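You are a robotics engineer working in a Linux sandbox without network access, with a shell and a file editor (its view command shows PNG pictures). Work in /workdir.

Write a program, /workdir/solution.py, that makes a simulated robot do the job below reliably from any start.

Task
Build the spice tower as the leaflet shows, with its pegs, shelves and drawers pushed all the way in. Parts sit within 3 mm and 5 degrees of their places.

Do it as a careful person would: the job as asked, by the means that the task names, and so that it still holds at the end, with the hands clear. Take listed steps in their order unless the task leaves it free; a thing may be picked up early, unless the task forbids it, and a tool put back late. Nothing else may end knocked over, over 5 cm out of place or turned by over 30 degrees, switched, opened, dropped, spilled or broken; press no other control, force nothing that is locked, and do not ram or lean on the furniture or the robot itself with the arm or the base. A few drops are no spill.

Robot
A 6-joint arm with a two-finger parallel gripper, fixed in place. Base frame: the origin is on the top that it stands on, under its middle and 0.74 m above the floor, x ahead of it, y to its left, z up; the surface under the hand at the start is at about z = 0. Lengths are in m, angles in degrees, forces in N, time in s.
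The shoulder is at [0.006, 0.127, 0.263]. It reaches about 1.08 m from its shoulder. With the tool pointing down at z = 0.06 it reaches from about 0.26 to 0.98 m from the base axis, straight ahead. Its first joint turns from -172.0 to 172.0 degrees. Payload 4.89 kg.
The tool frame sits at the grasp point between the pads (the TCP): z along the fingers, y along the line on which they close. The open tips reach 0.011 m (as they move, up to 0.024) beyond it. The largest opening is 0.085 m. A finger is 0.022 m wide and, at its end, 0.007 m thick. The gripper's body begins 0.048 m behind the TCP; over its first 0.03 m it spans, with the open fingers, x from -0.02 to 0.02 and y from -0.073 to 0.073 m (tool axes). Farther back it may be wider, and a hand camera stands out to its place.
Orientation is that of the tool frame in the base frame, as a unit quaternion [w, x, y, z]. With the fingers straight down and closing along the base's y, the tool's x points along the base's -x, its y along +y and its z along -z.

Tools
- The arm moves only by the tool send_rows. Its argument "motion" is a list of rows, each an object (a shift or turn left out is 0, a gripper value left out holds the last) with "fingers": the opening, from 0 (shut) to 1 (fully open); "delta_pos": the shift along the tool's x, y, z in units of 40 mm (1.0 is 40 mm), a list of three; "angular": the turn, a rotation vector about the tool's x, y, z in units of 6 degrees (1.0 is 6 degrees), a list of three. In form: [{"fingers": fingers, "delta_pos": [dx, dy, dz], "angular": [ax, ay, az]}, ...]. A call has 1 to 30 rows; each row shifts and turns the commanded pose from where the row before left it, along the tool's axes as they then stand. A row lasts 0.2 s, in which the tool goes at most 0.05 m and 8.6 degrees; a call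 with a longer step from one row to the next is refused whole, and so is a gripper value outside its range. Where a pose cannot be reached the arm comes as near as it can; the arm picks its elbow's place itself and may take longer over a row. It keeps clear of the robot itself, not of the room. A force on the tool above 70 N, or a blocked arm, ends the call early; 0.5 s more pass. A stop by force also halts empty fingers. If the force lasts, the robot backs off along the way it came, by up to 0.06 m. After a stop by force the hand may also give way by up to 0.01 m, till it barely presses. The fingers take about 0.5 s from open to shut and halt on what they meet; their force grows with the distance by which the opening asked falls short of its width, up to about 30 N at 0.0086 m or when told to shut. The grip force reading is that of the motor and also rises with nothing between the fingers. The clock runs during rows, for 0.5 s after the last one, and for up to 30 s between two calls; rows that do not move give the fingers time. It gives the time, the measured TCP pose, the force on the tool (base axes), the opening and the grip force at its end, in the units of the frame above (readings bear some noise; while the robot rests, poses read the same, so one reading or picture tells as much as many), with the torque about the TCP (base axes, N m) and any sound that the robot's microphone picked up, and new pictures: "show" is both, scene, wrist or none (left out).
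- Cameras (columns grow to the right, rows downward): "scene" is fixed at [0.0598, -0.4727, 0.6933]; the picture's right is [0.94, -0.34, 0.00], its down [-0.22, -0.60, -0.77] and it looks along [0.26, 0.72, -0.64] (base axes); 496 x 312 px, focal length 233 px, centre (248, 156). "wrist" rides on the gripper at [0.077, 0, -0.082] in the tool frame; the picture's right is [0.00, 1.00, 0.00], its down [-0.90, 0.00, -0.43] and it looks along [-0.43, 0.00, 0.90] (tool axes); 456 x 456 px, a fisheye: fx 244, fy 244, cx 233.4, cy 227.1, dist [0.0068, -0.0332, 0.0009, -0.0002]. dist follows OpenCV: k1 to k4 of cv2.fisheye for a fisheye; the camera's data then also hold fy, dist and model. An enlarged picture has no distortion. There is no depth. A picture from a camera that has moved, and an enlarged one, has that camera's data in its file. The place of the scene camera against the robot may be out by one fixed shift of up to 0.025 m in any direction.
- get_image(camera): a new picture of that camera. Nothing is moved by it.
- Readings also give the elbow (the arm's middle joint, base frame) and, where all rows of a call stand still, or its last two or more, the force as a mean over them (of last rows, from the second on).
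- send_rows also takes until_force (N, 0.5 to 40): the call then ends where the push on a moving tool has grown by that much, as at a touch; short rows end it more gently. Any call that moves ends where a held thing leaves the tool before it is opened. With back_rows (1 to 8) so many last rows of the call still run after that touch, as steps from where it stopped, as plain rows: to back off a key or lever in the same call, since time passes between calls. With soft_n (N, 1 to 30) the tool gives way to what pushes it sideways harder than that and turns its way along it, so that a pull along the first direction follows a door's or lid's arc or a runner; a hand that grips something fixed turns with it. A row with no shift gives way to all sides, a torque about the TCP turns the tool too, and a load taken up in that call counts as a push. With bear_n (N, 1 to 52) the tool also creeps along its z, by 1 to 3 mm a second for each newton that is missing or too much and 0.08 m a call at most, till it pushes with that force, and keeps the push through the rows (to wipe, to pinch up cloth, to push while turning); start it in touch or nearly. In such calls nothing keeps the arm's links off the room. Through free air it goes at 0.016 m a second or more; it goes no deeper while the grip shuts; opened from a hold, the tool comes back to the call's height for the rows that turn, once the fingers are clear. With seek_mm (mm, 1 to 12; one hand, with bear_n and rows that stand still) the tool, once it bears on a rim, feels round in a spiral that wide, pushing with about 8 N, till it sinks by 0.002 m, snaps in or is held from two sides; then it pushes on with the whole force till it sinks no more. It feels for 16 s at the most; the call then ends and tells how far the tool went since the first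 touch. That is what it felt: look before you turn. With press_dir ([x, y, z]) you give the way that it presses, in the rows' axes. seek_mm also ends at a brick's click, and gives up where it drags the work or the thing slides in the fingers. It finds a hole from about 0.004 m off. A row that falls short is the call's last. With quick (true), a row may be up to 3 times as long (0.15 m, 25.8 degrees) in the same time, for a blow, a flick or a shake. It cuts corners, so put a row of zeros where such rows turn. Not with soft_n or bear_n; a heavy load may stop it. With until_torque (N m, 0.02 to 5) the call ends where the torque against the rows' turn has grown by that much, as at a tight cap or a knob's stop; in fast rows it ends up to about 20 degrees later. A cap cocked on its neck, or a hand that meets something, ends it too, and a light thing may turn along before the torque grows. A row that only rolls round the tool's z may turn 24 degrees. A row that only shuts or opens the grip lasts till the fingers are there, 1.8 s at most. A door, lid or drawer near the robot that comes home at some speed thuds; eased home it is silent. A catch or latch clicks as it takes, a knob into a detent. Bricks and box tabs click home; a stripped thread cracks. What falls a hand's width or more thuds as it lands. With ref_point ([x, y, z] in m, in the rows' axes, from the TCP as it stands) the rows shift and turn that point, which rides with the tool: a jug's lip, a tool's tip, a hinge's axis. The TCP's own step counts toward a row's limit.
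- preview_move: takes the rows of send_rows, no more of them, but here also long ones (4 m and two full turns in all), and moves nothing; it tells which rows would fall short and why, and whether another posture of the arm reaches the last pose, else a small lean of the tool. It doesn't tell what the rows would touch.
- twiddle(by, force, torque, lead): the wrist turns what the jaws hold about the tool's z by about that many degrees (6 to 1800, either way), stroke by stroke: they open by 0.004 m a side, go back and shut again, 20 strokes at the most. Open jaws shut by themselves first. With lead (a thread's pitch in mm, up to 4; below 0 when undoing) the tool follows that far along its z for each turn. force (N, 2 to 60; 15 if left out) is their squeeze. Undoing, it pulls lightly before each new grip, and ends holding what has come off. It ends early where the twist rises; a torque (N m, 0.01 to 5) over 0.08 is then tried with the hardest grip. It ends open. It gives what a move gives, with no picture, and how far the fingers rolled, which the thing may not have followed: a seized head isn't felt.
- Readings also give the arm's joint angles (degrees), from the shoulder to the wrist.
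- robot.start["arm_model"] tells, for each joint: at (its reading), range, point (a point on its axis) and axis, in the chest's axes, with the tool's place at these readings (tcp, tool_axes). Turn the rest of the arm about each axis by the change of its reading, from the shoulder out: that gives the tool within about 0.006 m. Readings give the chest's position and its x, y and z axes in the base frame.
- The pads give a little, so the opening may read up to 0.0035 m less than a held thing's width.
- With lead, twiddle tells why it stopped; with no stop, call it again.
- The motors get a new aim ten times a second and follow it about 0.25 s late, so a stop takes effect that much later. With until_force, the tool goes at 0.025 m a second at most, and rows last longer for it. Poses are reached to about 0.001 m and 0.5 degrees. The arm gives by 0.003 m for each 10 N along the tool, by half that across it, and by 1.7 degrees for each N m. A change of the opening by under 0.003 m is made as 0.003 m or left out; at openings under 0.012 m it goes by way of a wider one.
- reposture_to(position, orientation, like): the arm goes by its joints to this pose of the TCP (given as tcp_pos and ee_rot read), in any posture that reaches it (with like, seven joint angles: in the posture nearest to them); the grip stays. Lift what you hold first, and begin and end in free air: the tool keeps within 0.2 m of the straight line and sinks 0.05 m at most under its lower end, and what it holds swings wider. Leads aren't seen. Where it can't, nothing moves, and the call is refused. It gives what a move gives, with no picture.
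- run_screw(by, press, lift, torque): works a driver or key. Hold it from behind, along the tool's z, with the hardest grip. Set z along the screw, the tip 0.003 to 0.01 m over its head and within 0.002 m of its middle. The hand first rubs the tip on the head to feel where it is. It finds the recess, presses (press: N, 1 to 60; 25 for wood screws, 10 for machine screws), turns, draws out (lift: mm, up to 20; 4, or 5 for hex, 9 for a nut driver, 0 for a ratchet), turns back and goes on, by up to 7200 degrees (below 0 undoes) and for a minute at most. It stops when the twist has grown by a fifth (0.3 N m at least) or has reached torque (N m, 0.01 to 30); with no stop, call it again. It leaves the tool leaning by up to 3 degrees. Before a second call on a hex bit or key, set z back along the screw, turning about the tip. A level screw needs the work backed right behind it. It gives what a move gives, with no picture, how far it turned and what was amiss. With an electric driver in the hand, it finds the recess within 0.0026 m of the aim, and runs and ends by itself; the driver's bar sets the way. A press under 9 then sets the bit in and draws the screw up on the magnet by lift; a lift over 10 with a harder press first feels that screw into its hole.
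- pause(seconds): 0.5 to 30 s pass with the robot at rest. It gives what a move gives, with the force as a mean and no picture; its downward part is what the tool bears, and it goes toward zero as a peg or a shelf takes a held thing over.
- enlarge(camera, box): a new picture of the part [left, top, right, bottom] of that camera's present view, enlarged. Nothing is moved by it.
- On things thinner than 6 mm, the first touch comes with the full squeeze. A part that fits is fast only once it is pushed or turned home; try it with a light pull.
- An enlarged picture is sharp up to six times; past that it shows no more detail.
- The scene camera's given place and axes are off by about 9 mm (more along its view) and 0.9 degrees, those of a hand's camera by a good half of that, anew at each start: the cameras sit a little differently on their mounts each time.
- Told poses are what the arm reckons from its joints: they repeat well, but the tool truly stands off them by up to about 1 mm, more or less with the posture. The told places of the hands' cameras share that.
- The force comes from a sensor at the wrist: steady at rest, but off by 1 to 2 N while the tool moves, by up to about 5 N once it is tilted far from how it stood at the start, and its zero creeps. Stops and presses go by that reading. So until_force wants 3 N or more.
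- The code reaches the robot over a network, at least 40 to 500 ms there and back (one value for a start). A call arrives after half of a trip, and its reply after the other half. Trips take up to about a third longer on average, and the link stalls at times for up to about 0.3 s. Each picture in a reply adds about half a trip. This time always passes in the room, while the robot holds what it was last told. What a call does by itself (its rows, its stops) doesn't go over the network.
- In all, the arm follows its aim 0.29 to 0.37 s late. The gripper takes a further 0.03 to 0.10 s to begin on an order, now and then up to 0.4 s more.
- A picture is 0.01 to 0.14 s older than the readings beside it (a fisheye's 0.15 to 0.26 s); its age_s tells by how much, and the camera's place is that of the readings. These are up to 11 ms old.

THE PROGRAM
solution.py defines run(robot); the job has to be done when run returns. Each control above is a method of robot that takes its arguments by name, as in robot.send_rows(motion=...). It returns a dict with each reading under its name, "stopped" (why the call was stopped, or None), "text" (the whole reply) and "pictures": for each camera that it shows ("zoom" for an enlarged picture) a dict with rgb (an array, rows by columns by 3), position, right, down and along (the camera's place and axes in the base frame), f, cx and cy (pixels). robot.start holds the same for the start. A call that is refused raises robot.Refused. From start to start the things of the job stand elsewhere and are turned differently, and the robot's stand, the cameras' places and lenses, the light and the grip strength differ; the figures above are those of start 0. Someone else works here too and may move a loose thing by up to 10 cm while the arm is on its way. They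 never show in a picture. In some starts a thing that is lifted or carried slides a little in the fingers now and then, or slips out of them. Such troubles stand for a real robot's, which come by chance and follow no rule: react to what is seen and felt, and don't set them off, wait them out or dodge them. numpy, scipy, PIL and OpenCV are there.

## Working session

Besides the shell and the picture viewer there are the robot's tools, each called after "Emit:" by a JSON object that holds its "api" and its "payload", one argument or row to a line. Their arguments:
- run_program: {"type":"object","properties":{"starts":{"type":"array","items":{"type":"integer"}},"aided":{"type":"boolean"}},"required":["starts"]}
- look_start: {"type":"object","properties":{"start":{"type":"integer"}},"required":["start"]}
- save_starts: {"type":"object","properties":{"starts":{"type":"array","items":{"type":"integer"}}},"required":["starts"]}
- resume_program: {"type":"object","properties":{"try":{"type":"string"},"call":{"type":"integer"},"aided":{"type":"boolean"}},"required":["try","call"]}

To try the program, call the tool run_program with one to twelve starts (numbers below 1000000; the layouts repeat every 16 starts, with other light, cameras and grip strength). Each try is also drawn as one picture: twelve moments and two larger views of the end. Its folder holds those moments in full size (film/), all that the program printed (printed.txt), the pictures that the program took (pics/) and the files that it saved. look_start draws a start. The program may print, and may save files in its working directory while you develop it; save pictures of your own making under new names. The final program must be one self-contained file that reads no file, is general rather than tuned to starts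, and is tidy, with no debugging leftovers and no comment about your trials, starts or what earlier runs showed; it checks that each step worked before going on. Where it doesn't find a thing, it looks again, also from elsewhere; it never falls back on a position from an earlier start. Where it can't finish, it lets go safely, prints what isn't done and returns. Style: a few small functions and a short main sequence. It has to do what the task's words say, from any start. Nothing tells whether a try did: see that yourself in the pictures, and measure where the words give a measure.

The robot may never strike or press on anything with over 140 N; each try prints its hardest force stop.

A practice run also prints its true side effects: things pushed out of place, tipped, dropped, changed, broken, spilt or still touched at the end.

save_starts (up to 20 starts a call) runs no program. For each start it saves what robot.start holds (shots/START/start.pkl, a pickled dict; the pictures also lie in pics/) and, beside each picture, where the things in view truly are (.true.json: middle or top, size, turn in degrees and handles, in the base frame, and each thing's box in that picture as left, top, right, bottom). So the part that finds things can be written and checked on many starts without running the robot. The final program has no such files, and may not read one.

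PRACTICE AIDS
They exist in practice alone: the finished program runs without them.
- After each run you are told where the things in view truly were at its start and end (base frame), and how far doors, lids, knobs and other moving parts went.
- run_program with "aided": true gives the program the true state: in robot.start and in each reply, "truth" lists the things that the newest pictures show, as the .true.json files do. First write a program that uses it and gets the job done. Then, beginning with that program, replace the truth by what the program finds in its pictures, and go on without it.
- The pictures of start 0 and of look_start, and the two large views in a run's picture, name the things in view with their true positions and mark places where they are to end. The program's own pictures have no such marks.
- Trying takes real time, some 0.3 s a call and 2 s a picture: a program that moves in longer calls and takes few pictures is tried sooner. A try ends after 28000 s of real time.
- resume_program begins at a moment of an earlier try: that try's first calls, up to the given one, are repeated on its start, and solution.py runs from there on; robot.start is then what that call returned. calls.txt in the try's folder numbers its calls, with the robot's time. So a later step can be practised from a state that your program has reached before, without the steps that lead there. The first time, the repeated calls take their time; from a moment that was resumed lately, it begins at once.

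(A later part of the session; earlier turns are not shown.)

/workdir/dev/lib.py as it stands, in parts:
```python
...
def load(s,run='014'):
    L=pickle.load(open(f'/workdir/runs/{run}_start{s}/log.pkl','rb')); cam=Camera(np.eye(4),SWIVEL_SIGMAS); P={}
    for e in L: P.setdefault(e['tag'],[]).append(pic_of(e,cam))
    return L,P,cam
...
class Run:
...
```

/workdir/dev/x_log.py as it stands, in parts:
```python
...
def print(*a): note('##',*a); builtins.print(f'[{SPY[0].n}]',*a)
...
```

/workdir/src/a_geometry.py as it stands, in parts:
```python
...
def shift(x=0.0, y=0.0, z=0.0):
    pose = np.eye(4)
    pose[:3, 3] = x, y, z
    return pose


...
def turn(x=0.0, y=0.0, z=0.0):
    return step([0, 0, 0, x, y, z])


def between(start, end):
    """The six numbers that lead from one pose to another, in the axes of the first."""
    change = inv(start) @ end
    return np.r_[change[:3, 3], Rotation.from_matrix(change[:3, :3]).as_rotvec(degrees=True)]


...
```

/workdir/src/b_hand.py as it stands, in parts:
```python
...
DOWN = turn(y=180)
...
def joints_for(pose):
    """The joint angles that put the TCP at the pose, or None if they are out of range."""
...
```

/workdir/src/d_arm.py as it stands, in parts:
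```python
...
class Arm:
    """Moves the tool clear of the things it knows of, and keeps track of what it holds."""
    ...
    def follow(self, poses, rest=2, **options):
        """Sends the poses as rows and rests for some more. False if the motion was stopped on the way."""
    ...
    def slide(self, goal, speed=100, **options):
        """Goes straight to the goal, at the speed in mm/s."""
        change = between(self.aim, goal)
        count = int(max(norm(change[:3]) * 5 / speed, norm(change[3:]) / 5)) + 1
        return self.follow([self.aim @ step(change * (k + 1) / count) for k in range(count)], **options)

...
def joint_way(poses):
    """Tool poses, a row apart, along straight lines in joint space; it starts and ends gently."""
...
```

```bash
cd /workdir && cat src/h_handling.py src/i_job.py dev/x_log.py dev/lib.py dev/show.py dev/build.sh dev/truth.py
```

```text
# ---------------------------------------------------------------- handling

def let_go(arm, opening):
    if arm.load:
        arm.release()
    arm.fingers(opening)
    arm.slide(arm.aim @ shift(z=-60), 70)


def take(arm, eyes, thing, grip):
    """Closes the fingers on the thing and lifts it clear."""
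    arm.fingers(grip.opening)
    arm.travel(thing.pose @ grip.pose @ shift(z=-60))
    eyes.confirm(thing)
    arm.slide(thing.pose @ grip.pose @ shift(z=-40))
    try:
        if ease(arm, [thing.pose @ grip.pose], speed=25) > 2:
            raise Setback(f'the fingers met something on their way to the {thing.name}')
        eyes.confirm(thing)
        arm.fingers(0)
        if abs(arm.width - grip.width) > 3.5:
            raise Setback(f'the fingers missed the {thing.name}')
    except Setback:
        let_go(arm, grip.opening)
        thing.lost = True
        raise
    arm.load, arm.grip, arm.hold = thing, grip, inv(grip.pose)
    if not arm.slide(shift(z=25) @ arm.aim, 50) or not eyes.measure_hold():
        raise Setback(f'the {thing.name} did not come up as it should')


def lay_down(arm, eyes, pose):
    """Sets the held thing down at the pose, feeling for the surface."""
    arm.travel(shift(z=25) @ pose @ inv(arm.hold))
    eyes.measure_hold()
    arm.slide(shift(z=8) @ pose @ inv(arm.hold), 50)
    ease(arm, [shift(z=height) @ pose @ inv(arm.hold) for height in (2, 0.5, -1)], 2.5)
    let_go(arm, arm.grip.opening)


def ease(arm, poses, limit=6, speed=15):
    """Goes through the poses, feeling at each, till a force over the limit resists. Gives the way that is left."""
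    calm, way = arm.force, unit(poses[-1][:3, 3] - arm.aim[:3, 3])
    for pose in poses:
        if not arm.slide(pose, speed, rest=4, until_force=6) or (calm - arm.force) @ way > limit:
            break
    return (poses[-1] - arm.pose)[:3, 3] @ way


def insert(arm, eyes, tower, place):
    """Lines the held part up with its seat by sight, and eases it in as far as the fingers have room."""
    thing, length = arm.load, norm(arm.load.kind.entry)

    def tool(far):
        return short_of(thing.kind, tower.base.pose @ place, far) @ inv(arm.hold)

    arm.travel(tool(length + 40))
    for _ in range(3):
        for far in (length + 7, length + 3):
            if not eyes.measure_hold():
                raise Setback(f'the {thing.name} does not sit right in the fingers')
            eyes.measure_tower(tower)
            gap, left = room_to_fit(arm, thing, tower.base.pose @ place, replace(arm.grip, pose=inv(arm.hold)))
            if gap < -1:
                raise Setback(f'the hand has no room to put the {thing.name} in')
            arm.slide(tool(far), 50, rest=4)
        stations = [length - 1, length - 4, *np.linspace(length - 8, left, int(length - left) // 12 + 2)]
        if ease(arm, [tool(far) for far in stations], 4 if thing.kind.entry[2] else 1.2) < 2.5:
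            let_go(arm, arm.grip.opening)
            return tower.add(thing)
        arm.slide(tool(length + 40), 30)
    raise Setback(f'the {thing.name} does not go in')


def shortfall(tower, thing, place):
    """How far the part still has to go into its place."""
    return -between(place, tower.parts[thing])[:3] @ unit(np.array(thing.kind.entry, float))


def push_home(arm, eyes, tower, thing, place):
    """Pushes a shelf or a drawer in with the fingertips."""
    tool, short = pushing_pose(arm, thing, tower.base.pose @ place), shortfall(tower, thing, place)
    if tool is None:
        raise Setback(f'the hand has no room to push the {thing.name}')
    tool = inv(tower.base.pose) @ tool

    def at(far):
        return tower.base.pose @ shift(y=-far) @ tool

    arm.fingers(PUSH_OPENING)
    arm.travel(at(70))
    eyes.measure_tower(tower)
    arm.slide(at(short + 5), 50, rest=4)
    left = ease(arm, [at(far) for far in np.linspace(short, -1.5, int(max(short, 0)) // 8 + 2)], 1.5)
    thing.pose = short_of(thing.kind, tower.base.pose @ place, max(left - 1.5, 0))
    tower.add(thing)
    arm.slide(at(70), 70)


def pinch_home(arm, eyes, tower, peg, place):
    """Presses a peg in by shutting the fingers on its head and on the knob of the top."""
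    short = np.clip(shortfall(tower, peg, place), 0, 14)
    seat = tower.base.pose @ place
    options = [replace(grip, opening=grip.opening + short) for grip in PINCHES]
    grip = max(options, key=lambda grip: room_to_take(arm, peg, seat @ shift(-short / 2), grip))
    tool = seat @ shift(-short / 2) @ grip.pose
    arm.fingers(grip.opening)
    arm.travel(tool @ shift(z=-50))
    arm.slide(tool @ shift(z=-18), 50, rest=4)
    if ease(arm, [tool @ shift(z=-back) for back in (9, 4, 0)], 2) < 2:
        arm.fingers(0)
        peg.pose = short_of(PEG, seat, max(arm.width - grip.width, 0))
        tower.add(peg)
    let_go(arm, grip.opening)


# ---------------------------------------------------------------- the job

class Job:
    """The steps of the job. Each may be begun again after a setback."""

    def __init__(self, robot):
        self.arm = Arm(robot)
        self.eyes = Eyes(self.arm)
        self.tower = self.leaflet = self.leaflet_home = None
        self.fitted = {}    # the part that was put in at each step of the plan

    def persist(self, action, *arguments, tries=6):
        for attempt in range(tries):
            try:
                if self.arm.load:
                    lay_down(self.arm, self.eyes, self.arm.load.pose)
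                return action(*arguments)
            except Setback as setback:
                print(f'Setback: {setback}.')
                if attempt == tries - 1:
                    raise

    def discover(self, name, kind, pictures, centre, reach):
        matches = recognise(kind, pictures, centre, reach, self.arm.things)
        if not matches or matches[0][0] < 0.33:
            raise Setback(f'the {name} is not to be seen')
        self.arm.things.append(Thing(name, kind, matches[0][1]))
        return self.arm.things[-1]

    def survey(self):
        """Finds the base, the leaflet and the boards from high up, and with them how the camera sits."""
        arm, eyes = self.arm, self.eyes
        del arm.things[1:]
        arm.slide(shift(z=470 - arm.aim[2, 3]) @ arm.aim, 200)
        arm.fingers(40)
        pads, sweep, over = [], [], []
        for azimuth in np.array([15, -15, -45]) + RANDOM.uniform(-5, 5):
            arm.travel(turn(z=azimuth) @ shift(620, 0, 470) @ DOWN)
            sweep.append(eyes.picture())
            pads.append(eyes.picture(apply(arm.pose, pad_shape(arm.width).corners)))
        calibrate_on_pads(eyes.camera, pads)
        base = self.discover('base', BASE, sweep, (450, -100), 750)
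        azimuth = max(np.degrees(np.arctan2(base.middle[1], base.middle[0])), -52)
        for roll in np.array([-105, 0, 105]) + RANDOM.uniform(-10, 10):
            arm.travel(turn(z=azimuth) @ shift(min(norm(base.middle[:2]), 680), 0, 470) @ turn(z=roll) @ DOWN)
            over.append(eyes.picture())
        self.leaflet = self.discover('leaflet', LEAFLET, over, base.middle, 520)
        for name, kind in PACKED_BOARDS.items():
            board = self.discover(name, kind, over, base.middle, 520)
            board.pose = levelled(board.pose)
        self.tower = Tower(base)
        self.calibrate()

    def calibrate(self):
        base = self.tower.base
        pictures = self.eyes.views(base.middle, 100, 250, 4, (35, 22, 48))
        base.pose, misfit = calibrate_on_base(self.eyes.camera, pictures, base.pose)
        if len(pictures) < 2 or misfit > 4:
            raise Setback('the pictures of the base do not agree')

    def move_leaflet(self, pose):
        arm, leaflet = self.arm, self.leaflet
        grip = next(taking_grips(arm, leaflet, pose, taking_grips(arm, leaflet, leaflet.pose, LEAFLET.grips)), None)
        if grip is None:
            raise Setback('there is no way to take the leaflet')
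        take(arm, self.eyes, leaflet, grip)
        lay_down(arm, self.eyes, pose)

    def clear_leaflet(self):
        """Stands the leaflet a little aside if the arm's shoulder would touch it."""
        self.eyes.find(self.leaflet)
        pose = levelled(self.leaflet.pose)
        if hinders(self.arm, self.leaflet, pose):
            self.leaflet_home = pose if self.leaflet_home is None else self.leaflet_home
            places = (pose @ shift(way * far) for far in range(80, 240, 20) for way in (1, -1))
            self.move_leaflet(next((place for place in places if not hinders(self.arm, self.leaflet, place @ shift(y=20))), pose))
            self.calibrate()

    def return_leaflet(self):
        while self.leaflet_home is not None:
            self.eyes.find(self.leaflet)
            if norm(between(self.leaflet_home, self.leaflet.pose)) < 20:
                return
            self.move_leaflet(self.leaflet_home)

    def find_parts(self, board, names):
        """Finds the parts that came on a board."""
        arm, eyes = self.arm, self.eyes
        pictures = eyes.wide_views(board.middle)
        board.pose = levelled(rate(PACKED_BOARDS[board.name], board.pose, np.diag([25, 25, 0.3, 0.01, 0.01, 2]), pictures, [])[1])
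        parts = [Thing(name, kind, board.pose, lost=True) for name, kind, _ in PLAN if name in names]
        arm.things = [thing for thing in arm.things if thing.name not in names] + parts
        for part in parts:
            if not any(eyes.spot(part, place) for place in eyes.leads(part, board.middle, pictures)):
                eyes.find(part)
        board.kind = BOARDS[board.name]

    def set_base(self):
        """Leaves the base where the tower can be built, moving it there if need be."""
        arm, eyes, base = self.arm, self.eyes, self.tower.base
        for _ in range(3):
            eyes.find(base)
            eyes.find_front(base)
            if workable(arm, base.pose, 3):
                return
            grip, site = choose_site(arm, base)
            take(arm, eyes, base, grip)
            lay_down(arm, eyes, site)
        raise Setback('the base does not stand where the tower can be built')

    def fetch(self, name, seat):
        """Takes a part of that name in a grip with which it can be fitted, laying it anew if need be."""
        arm, eyes = self.arm, self.eyes
        loose = [thing for thing in arm.things if thing.name == name and thing not in self.tower.parts]
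        for _ in range(3):
            for thing in loose:
                if thing.lost:
                    eyes.find(thing)
            thing, fitting, grip = choose_part(arm, loose, seat)
            if grip:
                take(arm, eyes, thing, grip)
                return thing
            thing, grip, pose = regrip_plan(arm, loose, fitting)
            take(arm, eyes, thing, grip)
            lay_down(arm, eyes, pose)
            thing.lost = True
        raise Setback(f'the {name} cannot be taken the right way')

    def fit_part(self, number):
        """Does one step of the plan, and sees that the part is home."""
        arm, eyes, tower = self.arm, self.eyes, self.tower
        name, kind, place = PLAN[number]
        if tower.base.lost and not tower.parts:
            self.set_base()
        tower.base.lost = False
        if self.fitted.get(number) not in tower.parts:
            self.fitted[number] = self.fetch(name, tower.base.pose @ place)
            insert(arm, eyes, tower, place)
            if kind.pushed:
                push_home(arm, eyes, tower, self.fitted[number], place)
        thing = self.fitted[number]
        for allowed in (1.2, 1.6, 2.2):
            eyes.inspect(tower, thing)
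            if shortfall(tower, thing, place) < (2.5 if kind.entry[2] else allowed):
                return
            if kind.pushed or kind is PEG:
                (push_home if kind.pushed else pinch_home)(arm, eyes, tower, thing, place)
        raise Setback(f'the {name} is not all the way in')

    def withdraw(self):
        arm = self.arm
        if arm.load:
            let_go(arm, arm.grip.opening)
        arm.travel(raised(arm.aim, 420))


def run(robot):
    job, done = Job(robot), 0
    try:
        job.persist(job.survey)
        job.persist(job.clear_leaflet)
        for board in [thing for thing in job.arm.things if thing.name in BOARDS]:
            job.persist(job.find_parts, board, ON_BOARD[board.name])
        job.persist(job.set_base)
        for done in range(len(PLAN)):
            job.persist(job.fit_part, done)
        for done in range(3, len(PLAN)):
            job.persist(job.fit_part, done)
        print('The tower is built.')
    except Setback:
        print('Not done:', ', '.join(name for name, _, _ in PLAN[done:]))
    for action in (job.return_leaflet, job.withdraw):
        with suppress(Setback):
            job.persist(action, tries=3)


import pickle, sys, time, builtins
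np.set_printoptions(precision=1,suppress=True,linewidth=200)
LOG=[]; TXT=[]; TAG=['']; SPY=[None]
NAMES={'spice tower base':'base','grooved side':'side','tower top':'top','locking peg':'peg','sliding shelf':'shelf','green spice drawer':'green drawer','yellow spice drawer':'yellow drawer','blue spice drawer':'blue drawer','spice tower leaflet':'leaflet','tower drawer board':'drawer board','tower panel board':'panel board'}
def note(*a):
    s=SPY[0]; TXT.append(f"[{s.n} p{len(LOG)-1} t{s.last['time']:.0f}] "+' '.join(f'{x:.2f}' if isinstance(x,(float,np.floating)) else str(x) for x in a))
def print(*a): note('##',*a); builtins.print(f'[{SPY[0].n}]',*a)
class Spy:
    "records pictures (and truth, when aided)"
    def __init__(s,robot): s.r=robot; s.start=robot.start; s.Refused=robot.Refused; s.last=robot.start; s.truth=robot.start.get('truth'); s.arm=None; s.n=0
    def __getattr__(s,n):
        def call(**k):
            r=getattr(s.r,n)(**k); s.n+=1
            if 'tcp_pos' in r:
                s.last=r
                if r['stopped'] or r.get('sound'): note('   stop',(r['stopped'] or '')[:60],r.get('sound'))
                if 'until_force' in k and TAG[0]=='ease': EASE.append(r)
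            if n in('get_image','enlarge'):
                s.truth=r.get('truth'); a=s.arm; pic=dict(list(r['pictures'].values())[0]); pic['rgb']=cv2.imencode('.png',pic['rgb'])[1]
                LOG.append(dict(tag=TAG[0],pic=pic,T=a.pose,aim=a.aim,w=a.width,truth=s.truth,load=a.load and a.load.name,hold=a.hold,things=[(t.name,t.pose,t.lost) for t in a.things],time=s.last['time'],error=JOB[0].eyes.camera.error))
            return r
        return call
JOB=[None]; EASE=[]; FITS=[]; RATES=[]
def vs(name,kind,pose):
    c=[t for t in SPY[0].truth or [] if NAMES.get(t['name'])==name]
    if not c: return '(no truth)'
    m=apply(pose,kind.shape.middle); t=min(c,key=lambda t:norm(np.array(t['centre'])*1000-m))
    return f"err{m-np.array(t['centre'])*1000} tilt {np.degrees(np.arccos(np.clip(pose[2,2],-1,1))):.1f}/{t['tilt']}"
def wrap(owner,name,after,before=None):
    f=owner[name] if isinstance(owner,dict) else getattr(owner,name)
    def g(*a,**k):
        old=TAG[0]; TAG[0]=name; pre=before(*a) if before else None; n=len(FITS); r='EXC'
        try: r=f(*a,**k); return r
        finally:
            TAG[0]=old
            try: after(r,pre,FITS[n:],*a)
            except Exception as e: note('logfail',name,repr(e))
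    if isinstance(owner,dict): owner[name]=g
    else: setattr(owner,name,g)
_fit=fit
def fit(*a): m=_fit(*a); FITS.append((round(float(m.support),2),round(m.seen,2))); return m
_recognise=recognise
def recognise(*a): r=_recognise(*a); RATES.append([round(float(x),2) for x,_ in r[:1]]); return r
G=globals()
wrap(Eyes,'spot',lambda r,p,F,e,t,pl:note(' spot',t.name,r,RATES[-1],pl.round(),vs(t.name,t.kind,t.pose) if r else ''))
wrap(Eyes,'find_front',lambda r,p,F,e,t:note(' front',heading(t.pose),[u['yaw'] for u in SPY[0].truth or [] if NAMES.get(u['name'])=='base']))
wrap(Eyes,'confirm',lambda r,p,F,e,t:note(' confirm',t.name,F,between(p,t.pose),vs(t.name,t.kind,t.pose)),lambda e,t:t.pose)
wrap(Eyes,'measure_hold',lambda r,p,F,e:note(' hold',F,between(shift(),e.arm.hold@e.arm.grip.pose),vs(e.arm.load.name,e.arm.load.kind,e.arm.pose@e.arm.hold)))
wrap(Eyes,'measure_tower',lambda r,p,F,e,t,*a:note(' tower',F,between(p,t.base.pose),vs('base',BASE,t.base.pose)),lambda e,t,*a:t.base.pose)
wrap(Eyes,'inspect',lambda r,p,F,e,t,u:note(' inspect',u.name,F[2::3],u in t.parts and between(PLAN[[k for k,v in JOB[0].fitted.items() if v is u][0]][2],t.parts[u]),vs(u.name,u.kind,u.pose)))
wrap(G,'ease',lambda r,p,F,arm,poses,*a:note(' ease',r,'off',between(arm.aim,arm.pose),'F',*[(np.array(x['contact_force'])-p[1])@arm.aim[:3,:3] for x in EASE[p[0]:]]),lambda arm,*a:(len(EASE),arm.force))
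for n in ('take',): wrap(G,n,lambda *a:None,lambda arm,e,t,g:note('take',t.name,t.kind.grips.index(g)))
for n in ('lay_down','insert','push_home','pinch_home'): wrap(G,n,lambda r,p,F,arm,*a:note(' done w',arm.width),lambda *a,n=n:note(n))
wrap(Job,'discover',lambda r,p,F,j,n,k,*a:note(' discover',n,RATES[-1],r!='EXC' and vs(n,k,r.pose)))
wrap(G,'calibrate_on_base',lambda r,p,F,c,P,b:note(' calib',len(P),r[1],between(shift(),c.error),vs('base',BASE,r[0])))
wrap(Job,'fit_part',lambda *a:None,lambda j,n:note('STEP',n,PLAN[n][0],'cpu',time.process_time()))
_init=Job.__init__
def init(s,robot): _init(s,robot); JOB[0]=s; robot.arm=s.arm
Job.__init__=init
_run=run
def run(robot):
    SPY[0]=Spy(robot)
    try: _run(SPY[0])
    except Exception as e:
        import traceback; note(traceback.format_exc()); builtins.print(traceback.format_exc(limit=-2))
    note('END cpu',time.process_time()); pickle.dump(LOG,open('log.pkl','wb')); open('log.txt','w').write('\n'.join(TXT)+'\n')
import glob,pickle,sys,time,json
def _load(g):
    for f in sorted(glob.glob('/workdir/src/[a-z]_*.py')):
        exec(compile(open(f).read(),f,'exec'),g)
_load(globals())
np.set_printoptions(precision=2,suppress=True,linewidth=170)
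def tile(ims,cols,path='/workdir/view/a.png'):
    h=max(i.shape[0] for i in ims); w=max(i.shape[1] for i in ims)
    M=np.zeros((h*((len(ims)+cols-1)//cols),w*cols,3),np.uint8)
    for k,i in enumerate(ims): M[k//cols*h:k//cols*h+i.shape[0],k%cols*w:k%cols*w+i.shape[1]]=i
    cv2.imwrite(path,M[...,::-1])
exec(open('/workdir/dev/truth.py').read())
KINDS={'base':BASE,'side':SIDE,'top':TOP,'peg':PEG,'shelf':SHELF,'leaflet':LEAFLET,**BOARDS,**{c+' drawer':k for c,k in DRAWERS.items()}}
def survey_dir(l): return f'/workdir/runs/010_start{l}' if l<4 else f'/workdir/runs/011_start{l+16}'
def layout(l):
    T=[Thing(n,KINDS.get(n,DRAWER),p) for n,p in pickle.load(open(survey_dir(l)+'/things.pkl','rb'))]
    T=[t for t in T if t.name!='leaflet']+[t for t in T if t.name=='leaflet'][:1]
    for t in T:
        if t.name=='peg' and t.pose[2,3]<-1: t.pose=shift(z=9)@t.pose@turn(x=90)@shift(z=-9)
    return T
def why(arm,pose,width,ignore=None):
    q=joints_for(pose)
    if q is None:
        R=JOINT_RANGES.copy(); JOINT_RANGES[:]=[-999,999]; q=joints_for(pose); JOINT_RANGES[:]=R
        return f'ik{None if q is None else [(i+1,round(v)) for i,v in enumerate(q) if not R[i,0]<=v<=R[i,1]]}'
    T=arm.things; out=[]; L=[t.lost for t in T]
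    for t in [None]+T:
        if t is ignore and t or (t and L[T.index(t)]): continue
        for u in T: u.lost=u is not t
        g=arm.clearance(pose,width)
        if g<=0: out.append(f"{t.name if t else 'table/zone'}{g:.0f}")
        if g<=0 and not t: break
    for u,l in zip(T,L): u.lost=l
    return ','.join(out)
def why_take(arm,t,pose,k):
    tool=pose@k.pose
    for i,(p,w) in enumerate([(tool,k.width),(shift(z=25)@tool,k.width)]+[(tool@shift(z=-b),k.opening) for b in (0,30,60)]):
        r=why(arm,p,w,t)
        if r: return f'{i}:{r}'
    return 'ok' 
def survey_log(l): return pickle.load(open(survey_dir(l)+'/log.pkl','rb'))
class Fake:
    def __init__(s,l): s.start=pickle.load(open(f'/workdir/shots/{l}/start.pkl','rb'))
def pic_of(e,cam):
    p=Picture(e['pic'],cam,e['T'],e['w']); p.rgb=e['pic']['rgb']; return p
def overlay(p,items,others=(),sc=1.0,colour=(0,255,255)):
    im=cv2.resize(p.rgb,None,fx=sc,fy=sc,interpolation=cv2.INTER_CUBIC); im=(255*(im/255)**0.7).astype(np.uint8)
    for k,(shape,pose) in enumerate(items):
        for q in Outline(shape,pose,p,[*others,*items[:k],*items[k+1:]]).pixels*sc:
            if sc>1.2: cv2.circle(im,tuple(q.astype(int)),1,colour,-1)
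            else: im[int(q[1]),int(q[0])]=colour
    return im
def perr(shape,a,b,sym=()):
    "middle error in world, rotation error deg (min over symmetries)"
    d=apply(a,shape.middle)-apply(b,shape.middle)
    r=min((between(b@S,a)[3:] for S in (np.eye(4),*sym)),key=norm)
    return np.r_[d,r]
def load(s,run='014'):
    L=pickle.load(open(f'/workdir/runs/{run}_start{s}/log.pkl','rb')); cam=Camera(np.eye(4),SWIVEL_SIGMAS); P={}
    for e in L: P.setdefault(e['tag'],[]).append(pic_of(e,cam))
    return L,P,cam
def middles(s,run='014'):
    "true middles by name from all the truths in the log"
    d={}
    for e in pickle.load(open(f'/workdir/runs/{run}_start{s}/log.pkl','rb')):
        for t in e['truth'] or []:
            n=NAMES.get(t['name']); c=np.array(t['centre'])*1000
            if n and not any(norm(c-x[0])<15 for x in d.get(n,[])): d.setdefault(n,[]).append((c,t))
    return d
def show(res,kind,tr,n=3):
    out=[]; seen=[]
    for r,q in res:
        m=apply(q,kind.shape.middle)
        if any(norm(m-x)<25 for x in seen): continue
        seen.append(m); d=min(norm(m-x) for x in tr); out.append(f"{r*100:.0f}"+(f'*{d:.0f}' if d<25 else ''))
    return ' '.join(out[:n])

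class Run:
    def __init__(s,d):
        s.L=pickle.load(open(f'/workdir/runs/{d}/log.pkl','rb'))
    def pic(s,i,cam=None):
        e=s.L[i]
        if e['pic']['rgb'].ndim<3: e['pic']['rgb']=cv2.imdecode(e['pic']['rgb'],1)
        return pic_of(e,cam or Camera(e['error'],ARM_SIGMAS))
    def things(s,i): return [Thing(n,{**KINDS,'stand':STAND}[n],p,l) for n,p,l in s.L[i]['things']]
    def truth(s,i,name): return [t for t in s.L[i]['truth'] or [] if NAMES.get(t['name'])==name]
"show.py run i j k... : pictures with the believed things drawn in"
exec(open('/workdir/dev/lib.py').read())
R=Run(sys.argv[1]); ims=[]
for i in map(int,sys.argv[2:]):
    p=R.pic(i); e=R.L[i]; T=R.things(min(i+1,len(R.L)-1)); n=R.L[min(i+1,len(R.L)-1)]
    it=[(t.kind.shape,t.pose) for t in T if not t.lost and t.name not in ('stand',*BOARDS) and not (t.name==e['load'])]
    if e['load']: it.append((KINDS[e['load']].shape,e['T']@(n['hold'] if n['load'] else e['hold'])))
    im=overlay(p,it); cv2.putText(im,f"{i} {e['tag']}",(4,14),0,.5,(255,0,255),1); ims.append(im)
tile(ims,min(4,len(ims)))
#!/bin/bash
cd /workdir; cat src/[a-z]_*.py "$@" > solution.py; python3 -c "import solution" && wc -l solution.py
NAMES={'spice tower base':'base','grooved side':'side','tower top':'top','locking peg':'peg','sliding shelf':'shelf','green spice drawer':'green drawer','yellow spice drawer':'yellow drawer','blue spice drawer':'blue drawer','spice tower leaflet':'leaflet','tower drawer board':'drawer board','tower panel board':'panel board'}
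def true_pose(t):
    n=NAMES.get(t['name']); c=np.array(t['centre'])*1000; y=t['yaw']
    if n=='side':
        if t['tilt']>45: return shift(*c)@turn(z=y-90)@turn(y=90)@turn(z=-90)@shift(0,0,-91.5)
        return shift(*c)@turn(z=y)@shift(0,0,-91.5)
    if n=='peg': return shift(*c)@turn(z=y+180)@shift(z=-9)
    dz={'base':13,'top':19,'shelf':0,'leaflet':c[2],'drawer board':c[2],'panel board':c[2]}.get(n,24)
    return shift(*c)@turn(z=y)@shift(z=-dz)
```

```bash
cd /workdir && ls runs/015_start4 runs/015_start9 && cat runs/015_start4/log.txt | cut -c1-220 | head -50; echo; cat runs/015_start9/log.txt | cut -c1-220 | head -40
```

```text
runs/015_start4:
calls.txt
film
film.png
log.pkl
log.txt
pics
printed.txt
solution.py

runs/015_start9:
calls.txt
film
film.png
log.pkl
log.txt
pics
printed.txt
solution.py
[11 p5 t16]  discover base [0.69] err[-3.9 -0.7  0.5] tilt 0.2/0
[17 p8 t35]  discover leaflet [0.69] (no truth)
[17 p8 t35]  discover panel board [0.46] (no truth)
[17 p8 t35]  discover drawer board [0.68] (no truth)
[25 p12 t52]  calib 4 5.19 [  1.6   1.1 -11.1  -0.6  -0.2  -0.2] err[0.2 0.9 0.2] tilt 0.0/0
[25 p12 t52] ## Setback: the pictures of the base do not agree.
[36 p18 t69]  discover base [0.65] err[-0.   2.8 -1.8] tilt 0.8/0
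[42 p21 t88]  discover leaflet [0.71] (no truth)
[42 p21 t88]  discover panel board [0.44] (no truth)
[42 p21 t88]  discover drawer board [0.67] (no truth)
[50 p25 t106]  calib 4 4.82 [  1.6   2.6 -11.1  -0.2  -0.2  -0.1] err[0.4 1.  0.2] tilt 0.0/0
[50 p25 t106] ## Setback: the pictures of the base do not agree.
[61 p31 t123]  discover base [0.68] err[-2.7  1.3  1.9] tilt 0.9/0
[67 p34 t144]  discover leaflet [0.69] (no truth)
[67 p34 t144]  discover panel board [0.46] (no truth)
[67 p34 t144]  discover drawer board [0.69] (no truth)
[75 p38 t162]  calib 4 4.35 [  2.1   0.9 -10.9  -0.7  -0.4  -0.1] err[0.1 0.9 0.2] tilt 0.0/0
[75 p38 t162] ## Setback: the pictures of the base do not agree.
[86 p44 t179]  discover base [0.69] err[ 1.7  1.9 -2.7] tilt 0.4/0
[92 p47 t199]  discover leaflet [0.71] (no truth)
[92 p47 t199]  discover panel board [0.42] (no truth)
[92 p47 t199]  discover drawer board [0.67] (no truth)
[100 p51 t218]  calib 4 4.71 [  1.9   2.1 -11.1  -0.4  -0.3  -0.2] err[0.1 1.1 0.2] tilt 0.0/0
[100 p51 t218] ## Setback: the pictures of the base do not agree.
[111 p57 t235]  discover base [0.66] err[-1.7 -0.1 -0.7] tilt 0.7/0
[117 p60 t254]  discover leaflet [0.68] (no truth)
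[117 p60 t254]  discover panel board [0.46] (no truth)
[117 p60 t254]  discover drawer board [0.69] (no truth)
[125 p64 t272]  calib 4 3.93 [  2.    1.  -11.2  -0.7  -0.2  -0.3] err[0.  1.  0.2] tilt 0.0/0
[129 p66 t282]  spot leaflet False [0.23] [ 462. -172.  133.] 
[137 p70 t298]  spot leaflet False [0.41] [ 473. -169.  132.] 
[141 p72 t305]  spot leaflet False [0.38] [ 403. -178.  132.] 
[145 p74 t312]  spot leaflet False [0.31] [ 527. -160.  132.] 
[153 p78 t328]  spot leaflet False [-0.16] [ 306. -338.  130.] 
[157 p80 t337]  spot leaflet False [] [ 610. -586.  130.] 
[161 p82 t347]  spot leaflet False [0.03] [ 264. -237.  130.] 
[161 p82 t347] ## Setback: the leaflet is nowhere to be seen.
[165 p84 t355]  spot leaflet False [0.43] [ 462. -172.  133.] 
[170 p86 t365]    stop stopped in row 4: the held thing left the tool; the commande None
[170 p86 t365]  spot leaflet EXC [0.19] [ 473. -169.  132.] err[  2.8 -67.  -14.9] tilt 0.1/12
[170 p86 t365] ## Setback: the arm was stopped on its way: stopped in row 4: the held thing left the tool; the commanded pose is now the measured one.
[174 p88 t372]  spot leaflet False [0.3] [ 462. -172.  133.] 
[182 p92 t386]  spot leaflet False [0.43] [ 475. -119.  130.] 
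[186 p94 t392]  spot leaflet False [0.5] [ 411. -142.  131.] 
[190 p96 t399]  spot leaflet False [0.26] [533. -98. 131.] 
[198 p100 t415]  spot leaflet False [-0.08] [ 493. -583.  131.] 
[202 p102 t422]  spot leaflet False [-0.04] [ 681. -317.  131.] 
[206 p104 t429]  spot leaflet False [] [ 622. -637.  130.] 
[206 p104 t429] ## Setback: the leaflet is nowhere to be seen.
[210 p106 t437]  spot leaflet False [0.23] [ 462. -172.  133.] 

[11 p5 t13]  discover base [0.77] err[-0.5  0.4 -4.7] tilt 1.1/0
[17 p8 t32]  discover leaflet [0.79] err[-1.2 -0.   4.7] tilt 0.6/0
[17 p8 t32]  discover panel board [0.6] (no truth)
[17 p8 t32]  discover drawer board [0.74] (no truth)
[25 p12 t50]  calib 4 3.45 [ 5.4 -2.7 -5.1  0.7 -0.2  0. ] err[ 1.2 -1.5  0.3] tilt 0.0/0
[29 p14 t59]  spot leaflet True [0.76] [ 174. -486.  133.] err[ 0.7 -0.4  2.8] tilt 0.3/0
[37 p18 t78]  spot side True [0.56] [ 723. -447.   17.] err[281.9 227.3 -40.3] tilt 87.5/90
[41 p20 t90]  spot side True [0.53] [ 673. -499.   48.] err[251.5 167.  -11.9] tilt 89.5/90
[45 p22 t100]  spot top False [] [ 481. -690.   19.] 
[53 p26 t115]  spot top False [0.4] [ 725. -781.   29.] 
[57 p28 t123]  spot top False [0.49] [ 726. -694.   29.] 
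[61 p30 t131]  spot top False [0.49] [ 721. -663.   29.] 
[65 p32 t141] ## Setback: the top is nowhere to be seen.
[73 p36 t160]  spot side False [0.43] [ 724. -540.    8.] 
[77 p38 t168]  spot side True [0.52] [ 680. -533.   50.] err[282.8 106.6 -41.2] tilt 89.1/90
[81 p40 t181]  spot side True [0.55] [ 725. -474.    7.] err[281.8 224.2 -40.9] tilt 93.2/90
[85 p42 t192]  spot top False [] [ 481. -691.   19.] 
[93 p46 t207]  spot top False [0.46] [ 726. -672.   27.] 
[97 p48 t214]  spot top False [0.45] [ 724. -780.   28.] 
[101 p50 t223] ## Setback: the top is nowhere to be seen.
[109 p54 t244]  spot side False [0.48] [ 724. -697.    9.] 
[113 p56 t254]  spot side True [0.55] [ 687. -484.   46.] err[245.7 231.2  -6.4] tilt 86.0/90
[117 p58 t268]  spot side False [0.45] [ 724. -698.    8.] 
[121 p60 t277]  spot side True [0.52] [ 693. -673.   47.] err[282.   18.4 -40.4] tilt 90.9/90
[125 p62 t288]  spot top False [] [ 481. -690.   19.] 
[133 p66 t304]  spot top False [0.38] [ 730. -487.   28.] 
[137 p68 t312] ## Setback: the top is nowhere to be seen.
[145 p72 t329]  spot side False [0.41] [ 696. -907.   45.] 
[149 p74 t338]  spot side True [0.55] [ 717. -565.   50.] err[283.  109.5 -44.1] tilt 95.0/90
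[153 p76 t351]  spot side False [0.41] [ 696. -907.   45.] 
[157 p78 t360]  spot side True [0.59] [ 717. -564.   50.] err[237.9 144.1  -4.3] tilt 86.5/90
[161 p80 t370]  spot top False [0.42] [ 728. -888.   29.] 
[165 p82 t377]  spot top False [0.44] [ 725. -812.   32.] 
[169 p84 t385]  spot top False [0.49] [ 722. -556.   21.] 
[173 p86 t394]  spot top False [] [ 481. -693.   19.] 
[181 p90 t408] ## Setback: the top is nowhere to be seen.
[189 p94 t424]  spot side False [0.41] [ 724. -542.    8.] 
[193 p96 t432]  spot side True [0.51] [ 679. -534.   52.] err[283.3 112.9 -42.2] tilt 88.4/90
[197 p98 t443]  spot side True [0.54] [ 725. -458.    7.] err[281.6 271.  -39.1] tilt 92.2/90
[201 p100 t451]  spot top True [0.51] [ 712. -535.   22.] err[190.7 203.7   0.2] tilt 3.8/0
```

View /workdir/start0/pics/000_scene.png

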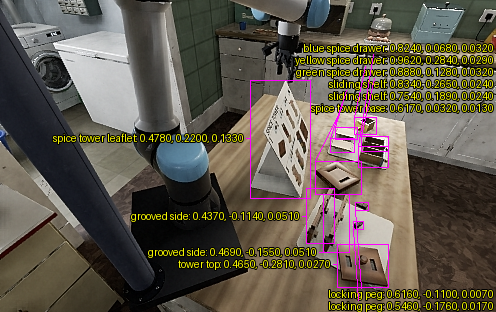

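```bash
cd /workdir && cat > dev/x_settle.py <<'EOF'

np.set_printoptions(precision=2,suppress=True,linewidth=200)
def run(robot):
    arm=Arm(robot); out=[]
    arm.slide(shift(z=470-arm.aim[2,3])@arm.aim,200)
    for k,goal in enumerate([turn(z=15)@shift(620,0,470)@DOWN, turn(z=-30)@shift(700,0,440)@turn(z=100)@turn(y=25)@DOWN, turn(z=-10)@shift(600,0,470)@turn(z=-60)@turn(y=-25)@DOWN]):
        way=joint_way([arm.aim,goal]); arm.follow(way,rest=(2,2,6)[k])
        out.append(f"go {len(way)} t{arm.reply['time']:.2f} {between(arm.aim,arm.pose)}")
        for i in range(4):
            arm.reply=robot.pause(seconds=0.5); out.append(f"   t{arm.reply['time']:.2f} {between(arm.aim,arm.pose)} F{arm.force}")
        for d in (0.5,0.5,-0.5,-0.5,2,-2):
            arm.slide(arm.aim@shift(d,d,0),50,rest=2); out.append(f"  s{d} t{arm.reply['time']:.2f} {between(arm.aim,arm.pose)}")
    open('log.txt','w').write('\n'.join(out)+'\n'+arm.reply['text'])
EOF
dev/build.sh dev/x_settle.py
```

```text
1416 solution.py
```

Emit:
{"api": "run_program", "payload": {
  "starts": [4],
  "aided": true
}}

```text
start 4: the program ran to its end; ended at 54 s after 34 calls; force stops 0; side effects: none; picture: runs/016_start4/film.png
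truly, at the start (base frame, m): spice tower base middle [0.461, -0.468, 0.013], turned 130.0 degrees; grooved side middle [0.21, -0.388, 0.051], turned 90.0 degrees; locking peg middle [0.234, -0.515, 0.017], turned 21.0 degrees; sliding shelf middle [0.658, -0.374, 0.024], turned 3.0 degrees; grooved side middle [0.21, -0.44, 0.051], turned 90.0 degrees; locking peg middle [0.328, -0.554, 0.017], turned -63.0 degrees; sliding shelf middle [0.768, -0.368, 0.024], turned 3.0 degrees; tower top middle [0.146, -0.582, 0.027], turned -87.0 degrees; green spice drawer middle [0.721, -0.507, 0.032], turned 3.0 degrees; yellow spice drawer middle [0.885, -0.484, 0.028], turned 77.0 degrees; blue spice drawer middle [0.633, -0.512, 0.032], turned 3.0 degrees; lid middle [-0.26, -0.45, 0.27], turned -180.0 degrees; tower panel board middle [0.21, -0.48, 0.012], turned 0.0 degrees; water bottle middle [-0.26, -0.45, 0.167], turned -180.0 degrees
truly, at the end (base frame, m): spice tower base middle [0.461, -0.468, 0.013], turned 130.0 degrees; grooved side middle [0.21, -0.388, 0.051], turned 90.0 degrees; locking peg middle [0.234, -0.515, 0.017], turned 21.0 degrees; sliding shelf middle [0.658, -0.374, 0.024], turned 3.0 degrees; grooved side middle [0.21, -0.44, 0.051], turned 90.0 degrees; locking peg middle [0.328, -0.554, 0.017], turned -63.0 degrees; sliding shelf middle [0.768, -0.368, 0.024], turned 3.0 degrees; tower top middle [0.146, -0.582, 0.027], turned -87.0 degrees; green spice drawer middle [0.721, -0.507, 0.032], turned 3.0 degrees; yellow spice drawer middle [0.885, -0.484, 0.028], turned 77.0 degrees; blue spice drawer middle [0.633, -0.512, 0.032], turned 3.0 degrees; spice tower leaflet middle [0.464, -0.171, 0.133], turned 8.0 degrees
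```

```bash
cd /workdir && cat runs/016_start4/log.txt
```

```text
go 25 t7.90 [ 0.28  0.01 -0.1   0.1   0.13  0.3 ]
   t8.90 [ 0.33 -0.19 -0.2   0.1   0.13  0.3 ] F[ 0.  -0.2  0.1]
   t10.00 [ 0.24 -0.21 -0.2   0.1   0.13  0.3 ] F[-0.1 -0.2  0.3]
   t11.10 [ 0.24 -0.21 -0.2   0.1   0.13  0.3 ] F[ 0.1 -0.1  0.1]
   t12.20 [ 0.33 -0.19 -0.2   0.1   0.13  0.3 ] F[ 0.1 -0.3  0.2]
  s0.5 t13.40 [-0.26 -0.71 -0.2   0.1   0.13  0.3 ]
  s0.5 t14.70 [-0.39 -0.29  0.2   0.1   0.13  0.3 ]
  s-0.5 t15.90 [0.11 0.21 0.2  0.1  0.13 0.3 ]
  s-0.5 t17.10 [ 0.26 -0.31  0.2   0.1   0.13  0.3 ]
  s2 t18.40 [-0.04 -0.51  0.1   0.1   0.13  0.3 ]
  s-2 t19.60 [ 0.26 -0.31  0.1   0.1   0.13  0.3 ]
go 15 t23.70 [ 0.67  0.32  0.09 -0.07 -0.12 -0.1 ]
   t24.70 [ 0.5   0.38  0.01 -0.07 -0.12 -0.1 ] F[-0.6 -1.1 -0.9]
   t25.80 [ 0.5   0.38  0.01 -0.07 -0.12 -0.1 ] F[-0.7 -1.3 -0.6]
   t26.90 [ 0.5   0.38  0.01 -0.07 -0.12 -0.1 ] F[-0.8 -1.  -0.5]
   t28.00 [ 0.5   0.38  0.01 -0.07 -0.12 -0.1 ] F[-0.8 -1.1 -0.5]
  s0.5 t29.20 [ 0.   -0.12  0.01 -0.07 -0.12 -0.1 ]
  s0.5 t30.40 [ 0.24  0.19  0.13 -0.07 -0.12 -0.1 ]
  s-0.5 t31.70 [ 0.74  0.69  0.13 -0.07 -0.12 -0.1 ]
  s-0.5 t32.90 [ 0.26  0.36  0.01 -0.07 -0.12 -0.1 ]
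  s2 t34.20 [ 0.42 -0.3  -0.2  -0.07 -0.12 -0.1 ]
  s-2 t35.40 [ 0.47  0.7   0.11 -0.07 -0.12 -0.1 ]
go 23 t41.90 [-0.35 -0.06 -0.28 -0.02 -0.23  0.06]
   t43.00 [-0.35 -0.06 -0.28 -0.02 -0.23  0.06] F[ 0.4 -1.3 -0.8]
   t44.00 [-0.35 -0.06 -0.28 -0.02 -0.23  0.06] F[ 0.4 -1.3 -0.8]
   t45.10 [-0.35 -0.06 -0.28 -0.02 -0.23  0.06] F[ 0.4 -1.2 -0.8]
   t46.20 [-0.35 -0.06 -0.28 -0.02 -0.23  0.06] F[ 0.4 -1.3 -0.8]
  s0.5 t47.40 [-0.83  0.42 -0.4  -0.02 -0.23  0.06]
  s0.5 t48.70 [-0.47 -0.37 -0.8  -0.02 -0.23  0.06]
  s-0.5 t49.90 [ 0.03  0.13 -0.8  -0.02 -0.23  0.06]
  s-0.5 t51.10 [-0.68 -0.07 -0.23 -0.02 -0.23  0.06]
  s2 t52.40 [-0.47 -0.21  0.06 -0.02 -0.23  0.06]
  s-2 t53.60 [-0.19  0.29 -0.13 -0.02 -0.23  0.06]
time: 53.6
tcp_pos: [0.5912, -0.1042, 0.4702]
ee_rot: [0.179, 0.56, 0.799, -0.125]
contact_force: [0.2, -1.0, -0.7]
mean force: [0.33, -0.85, -0.74]
ft_torque: [0.03, 0.0, 0.03]
grip_width: 0.0853
grasp_force: 0.0
joint angles: [-16.5, -1.3, 0.0, 95.1, 109.4, 110.0, 50.7]
elbow: [0.0521, 0.01, 0.6878]
joints allow a turn about the tool's z of: [120.0, -220.0]
chest position: [-0.0, 0.0001, 0.2632]
chest axes: [[1.0, 0.0, 0.0], [0.0, 1.0, 0.0], [0.0, 0.0, 1.0]]
```

```bash
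cd /workdir && cat > dev/w11.py <<'EOF'
exec(open('/workdir/dev/lib.py').read())
R=Run('015_start4'); s=pickle.load(open('/workdir/shots/4/start.pkl','rb'))
def told(d):
    t=shift(*np.multiply(d['position'],1000)); t[:3,:3]=Rotation.from_matrix(np.c_[d['right'],d['down'],d['along']]).as_matrix(); return t
e=R.L[0]; lens=inv(e['T'])@told(e['pic'])
print(between(shift(),lens), [k for k in e['pic']])
for i,e in enumerate(R.L[:40]):
    print(i,e['tag'],between(e['aim'],e['T']),between(e['T']@lens,told(e['pic'])),e['pic'].get('age_s'),joints_for(e['T']).round())
EOF
python3 dev/w11.py; head -30 runs/015_start4/calls.txt | cut -c1-200
```

```text
[ 76.25  -0.04 -80.28 -20.05 -19.97  88.42] ['position', 'right', 'down', 'along', 'f', 'cx', 'cy', 'fy', 'dist', 'model', 'age_s', 'rgb']
0  [ 0.22  0.55  0.3   0.11  0.02 -0.18] [-0. -0.  0.  0. -0.  0.] 0.191 [  4.   7.  79.  86.  90. -12.]
1  [ 0.22  0.55  0.3   0.11  0.02 -0.18] [-0.12  0.06  0.03 -0.    0.01  0.01] 0.215 [  4.   7.  79.  86.  90. -12.]
2  [ 0.45  0.   -0.1   0.11 -0.01 -0.08] [ 0.5  -0.08 -0.08  0.08 -0.07  0.01] 0.193 [-29.   7.  79.  86.  90. -15.]
3  [ 0.45  0.   -0.1   0.11 -0.01 -0.08] [ 0.5  -0.08 -0.08  0.08 -0.07  0.01] 0.19 [-29.   7.  79.  86.  90. -15.]
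4  [ 0.4   0.04 -0.3   0.04  0.11 -0.09] [ 0.87 -0.28 -0.22  0.07 -0.11 -0.02] 0.212 [-61.  10.  76.  85.  90. -18.]
5  [ 0.4   0.04 -0.3   0.04  0.11 -0.09] [ 0.87 -0.28 -0.22  0.07 -0.11 -0.02] 0.209 [-61.  10.  76.  85.  90. -18.]
6  [ 0.09  0.   -0.1  -0.08 -0.14 -0.05] [ 0.12 -1.06 -0.97  0.13 -0.02 -0.1 ] 0.188 [-62.  15.  70.  85.  90.  84.]
7  [ 0.1   0.38 -0.2  -0.15 -0.07  0.14] [ 0.66 -0.4  -0.31 -0.05  0.05  0.01] 0.187 [-62.  15.  70.  84.  90. -21.]
8  [-0.48  0.04  0.2  -0.   -0.    0.12] [ 0.   -0.03 -0.15  0.02 -0.07  0.01] 0.195 [ -62.   15.   70.   84.   90. -126.]
9  [-0.31  0.19 -0.27  0.11 -0.13  0.01] [-0.26 -0.41  0.18 -0.07 -0.04 -0.03] 0.212 [ -72.   32.   89.  106.   74. -134.]
10  [-0.37  0.15 -0.46 -0.09  0.18  0.13] [ 0.69 -0.46 -0.1   0.04 -0.04 -0.07] 0.211 [-75.  20. 115. 141.  69. -73.]
11  [-0.25  0.97 -0.18 -0.16  0.03 -0.  ] [ 0.32 -1.07 -0.86 -0.03  0.08  0.03] 0.186 [-63.  18. 124. 163.  89.  -3.]
12  [-0.05  0.35 -0.8  -0.05  0.17  0.04] [ 0.53 -1.59 -0.62 -0.02 -0.07  0.01] 0.185 [-51.  25. 107. 141. 110.  68.]
13  [-2.71 -0.67 -1.2   0.09  0.24  0.21] [ 0.6  -0.12  0.05 -0.07 -0.05 -0.04] 0.208 [  0.   8.  78.  85.  90. -12.]
14  [-2.71 -0.67 -1.2   0.09  0.24  0.21] [ 0.5  -0.14  0.04 -0.07 -0.05 -0.03] 0.214 [  0.   8.  78.  85.  90. -12.]
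15  [-1.38  0.29 -0.4  -0.11  0.02 -0.01] [ 0.47  0.09 -0.4  -0.03 -0.03 -0.07] 0.203 [-33.   8.  78.  86.  90. -16.]
16  [-1.38  0.29 -0.4  -0.11  0.02 -0.01] [ 0.6   0.11 -0.28 -0.02 -0.03 -0.08] 0.21 [-33.   8.  78.  86.  90. -16.]
17  [-0.19  0.85 -0.5   0.15  0.06  0.14] [ 0.44 -0.79 -0.54 -0.01  0.07  0.  ] 0.199 [-65.  10.  75.  85.  90. -17.]
18  [-0.19  0.85 -0.5   0.15  0.06  0.14] [ 0.44 -0.79 -0.54 -0.01  0.07 -0.  ] 0.195 [-65.  10.  75.  85.  90. -17.]
19  [ 1.04 -0.49 -0.8   0.08  0.14  0.15] [ 0.15 -1.29 -0.66  0.02 -0.05 -0.08] 0.188 [-62.  15.  69.  84.  90.  91.]
20  [ 0.34  0.98 -0.4  -0.1   0.05  0.35] [ 0.78 -0.2  -0.38  0.07 -0.06 -0.03] 0.196 [-62.  15.  69.  84.  90. -14.]
21  [-1.03  0.07 -0.4  -0.16  0.05  0.21] [-0.35  0.06 -0.04 -0.03 -0.05 -0.03] 0.208 [ -62.   15.   69.   84.   90. -119.]
22  [-0.98 -0.34  0.    0.01 -0.09  0.29] [-0.47 -0.51 -0.27  0.07 -0.08 -0.11] 0.205 [ -71.   32.   90.  107.   74. -133.]
23  [-1.06  1.11 -0.5  -0.   -0.06 -0.  ] [ 0.44 -0.43 -0.26  0.01 -0.08 -0.01] 0.19 [-74.  20. 115. 142.  69. -73.]
24  [ 0.29  1.2  -0.82  0.17  0.12  0.04] [ 0.91 -1.19 -0.45 -0.02 -0.02  0.05] 0.209 [-62.  18. 124. 163.  89.  -2.]
25  [ 0.93  0.46 -1.18 -0.02 -0.1   0.14] [ 0.16 -1.35 -1.04  0.1  -0.02 -0.01] 0.194 [-50.  25. 107. 141. 110.  69.]
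26  [-3.72 -0.89 -0.9  -0.13  0.1   0.1 ] [ 0.5  -0.36 -0.15  0.   -0.06 -0.04] 0.197 [ -0.   8.  78.  86.  90. -12.]
27  [-3.72 -0.89 -0.9  -0.13  0.1   0.1 ] [ 0.6  -0.34 -0.14  0.01 -0.06 -0.03] 0.204 [ -0.   8.  78.  86.  90. -12.]
28  [-2.09  0.59 -0.6  -0.21  0.15  0.33] [ 0.6   0.05 -0.22 -0.02 -0.02 -0.12] 0.192 [-33.   8.  78.  86.  90. -15.]
29  [-2.09  0.59 -0.6  -0.21  0.15  0.33] [ 0.7   0.02 -0.23 -0.02 -0.03 -0.13] 0.209 [-33.   8.  78.  86.  90. -15.]
30  [ 0.2   1.34 -0.9  -0.    0.    0.39] [ 1.04 -0.26 -0.26  0.01 -0.03 -0.04] 0.198 [-65.  10.  75.  85.  90. -17.]
31  [ 0.2   1.34 -0.9  -0.    0.    0.39] [ 0.9  -0.26 -0.26  0.01 -0.03 -0.05] 0.214 [-65.  10.  75.  85.  90. -17.]
32  [ 1.12  0.31 -0.4   0.07  0.15  0.33] [ 0.03 -1.11 -0.56  0.1  -0.08 -0.02] 0.217 [-62.  15.  69.  84.  90.  81.]
33  [-0.51  0.94  0.   -0.11  0.04  0.12] [ 0.83 -0.52 -0.66  0.13 -0.03 -0.03] 0.215 [-62.  15.  69.  84.  90. -25.]
34  [-1.42 -1.01 -0.3  -0.22  0.13  0.35] [-0.28  0.11  0.1  -0.05 -0.08 -0.07] 0.213 [ -62.   15.   69.   84.   90. -129.]
35  [-0.84 -0.64 -0.73  0.29 -0.13  0.27] [-0.27 -0.46 -0.32  0.04 -0.11 -0.08] 0.187 [ -69.   36.   82.   99.   79. -150.]
36  [-1.17 -0.12  0.27  0.22  0.1   0.38] [ 0.2  -0.41 -0.11 -0.02  0.01 -0.04] 0.196 [-75.  23. 107. 129.  69. -95.]
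37  [-0.63  1.27 -0.16 -0.05  0.06  0.13] [ 0.87 -1.09 -0.5  -0.06 -0.02  0.  ] 0.201 [-68.  17. 124. 160.  80. -26.]
38  [-0.    1.02 -0.41 -0.1   0.16  0.26] [ 0.34 -1.26 -1.16  0.1  -0.11 -0.01] 0.21 [-53.  22. 115. 152. 105.  45.]
39  [-4.09 -1.76 -1.3  -0.13  0.1   0.4 ] [ 0.62 -0.05 -0.01  0.01 -0.04 -0.05] 0.202 [  2.   8.  78.  86.  90. -12.]
1 1.9 s send_rows
2 3.1 s send_rows
3 9.4 s send_rows
4 9.5 s get_image
5 9.7 s enlarge
6 12.8 s send_rows
7 12.9 s get_image
8 13.0 s enlarge
9 16.1 s send_rows
10 16.2 s get_image
11 16.3 s enlarge
12 26.0 s send_rows
13 26.1 s get_image
14 30.6 s send_rows
15 30.7 s get_image
16 35.2 s send_rows
17 35.3 s get_image
18 41.7 s send_rows
19 41.8 s enlarge
20 45.1 s send_rows
21 45.2 s enlarge
22 48.5 s send_rows
23 48.6 s enlarge
24 51.9 s send_rows
25 52.0 s enlarge
26 56.1 s send_rows
27 56.9 s send_rows
28 62.2 s send_rows
29 62.3 s get_image
30 62.4 s enlarge
```

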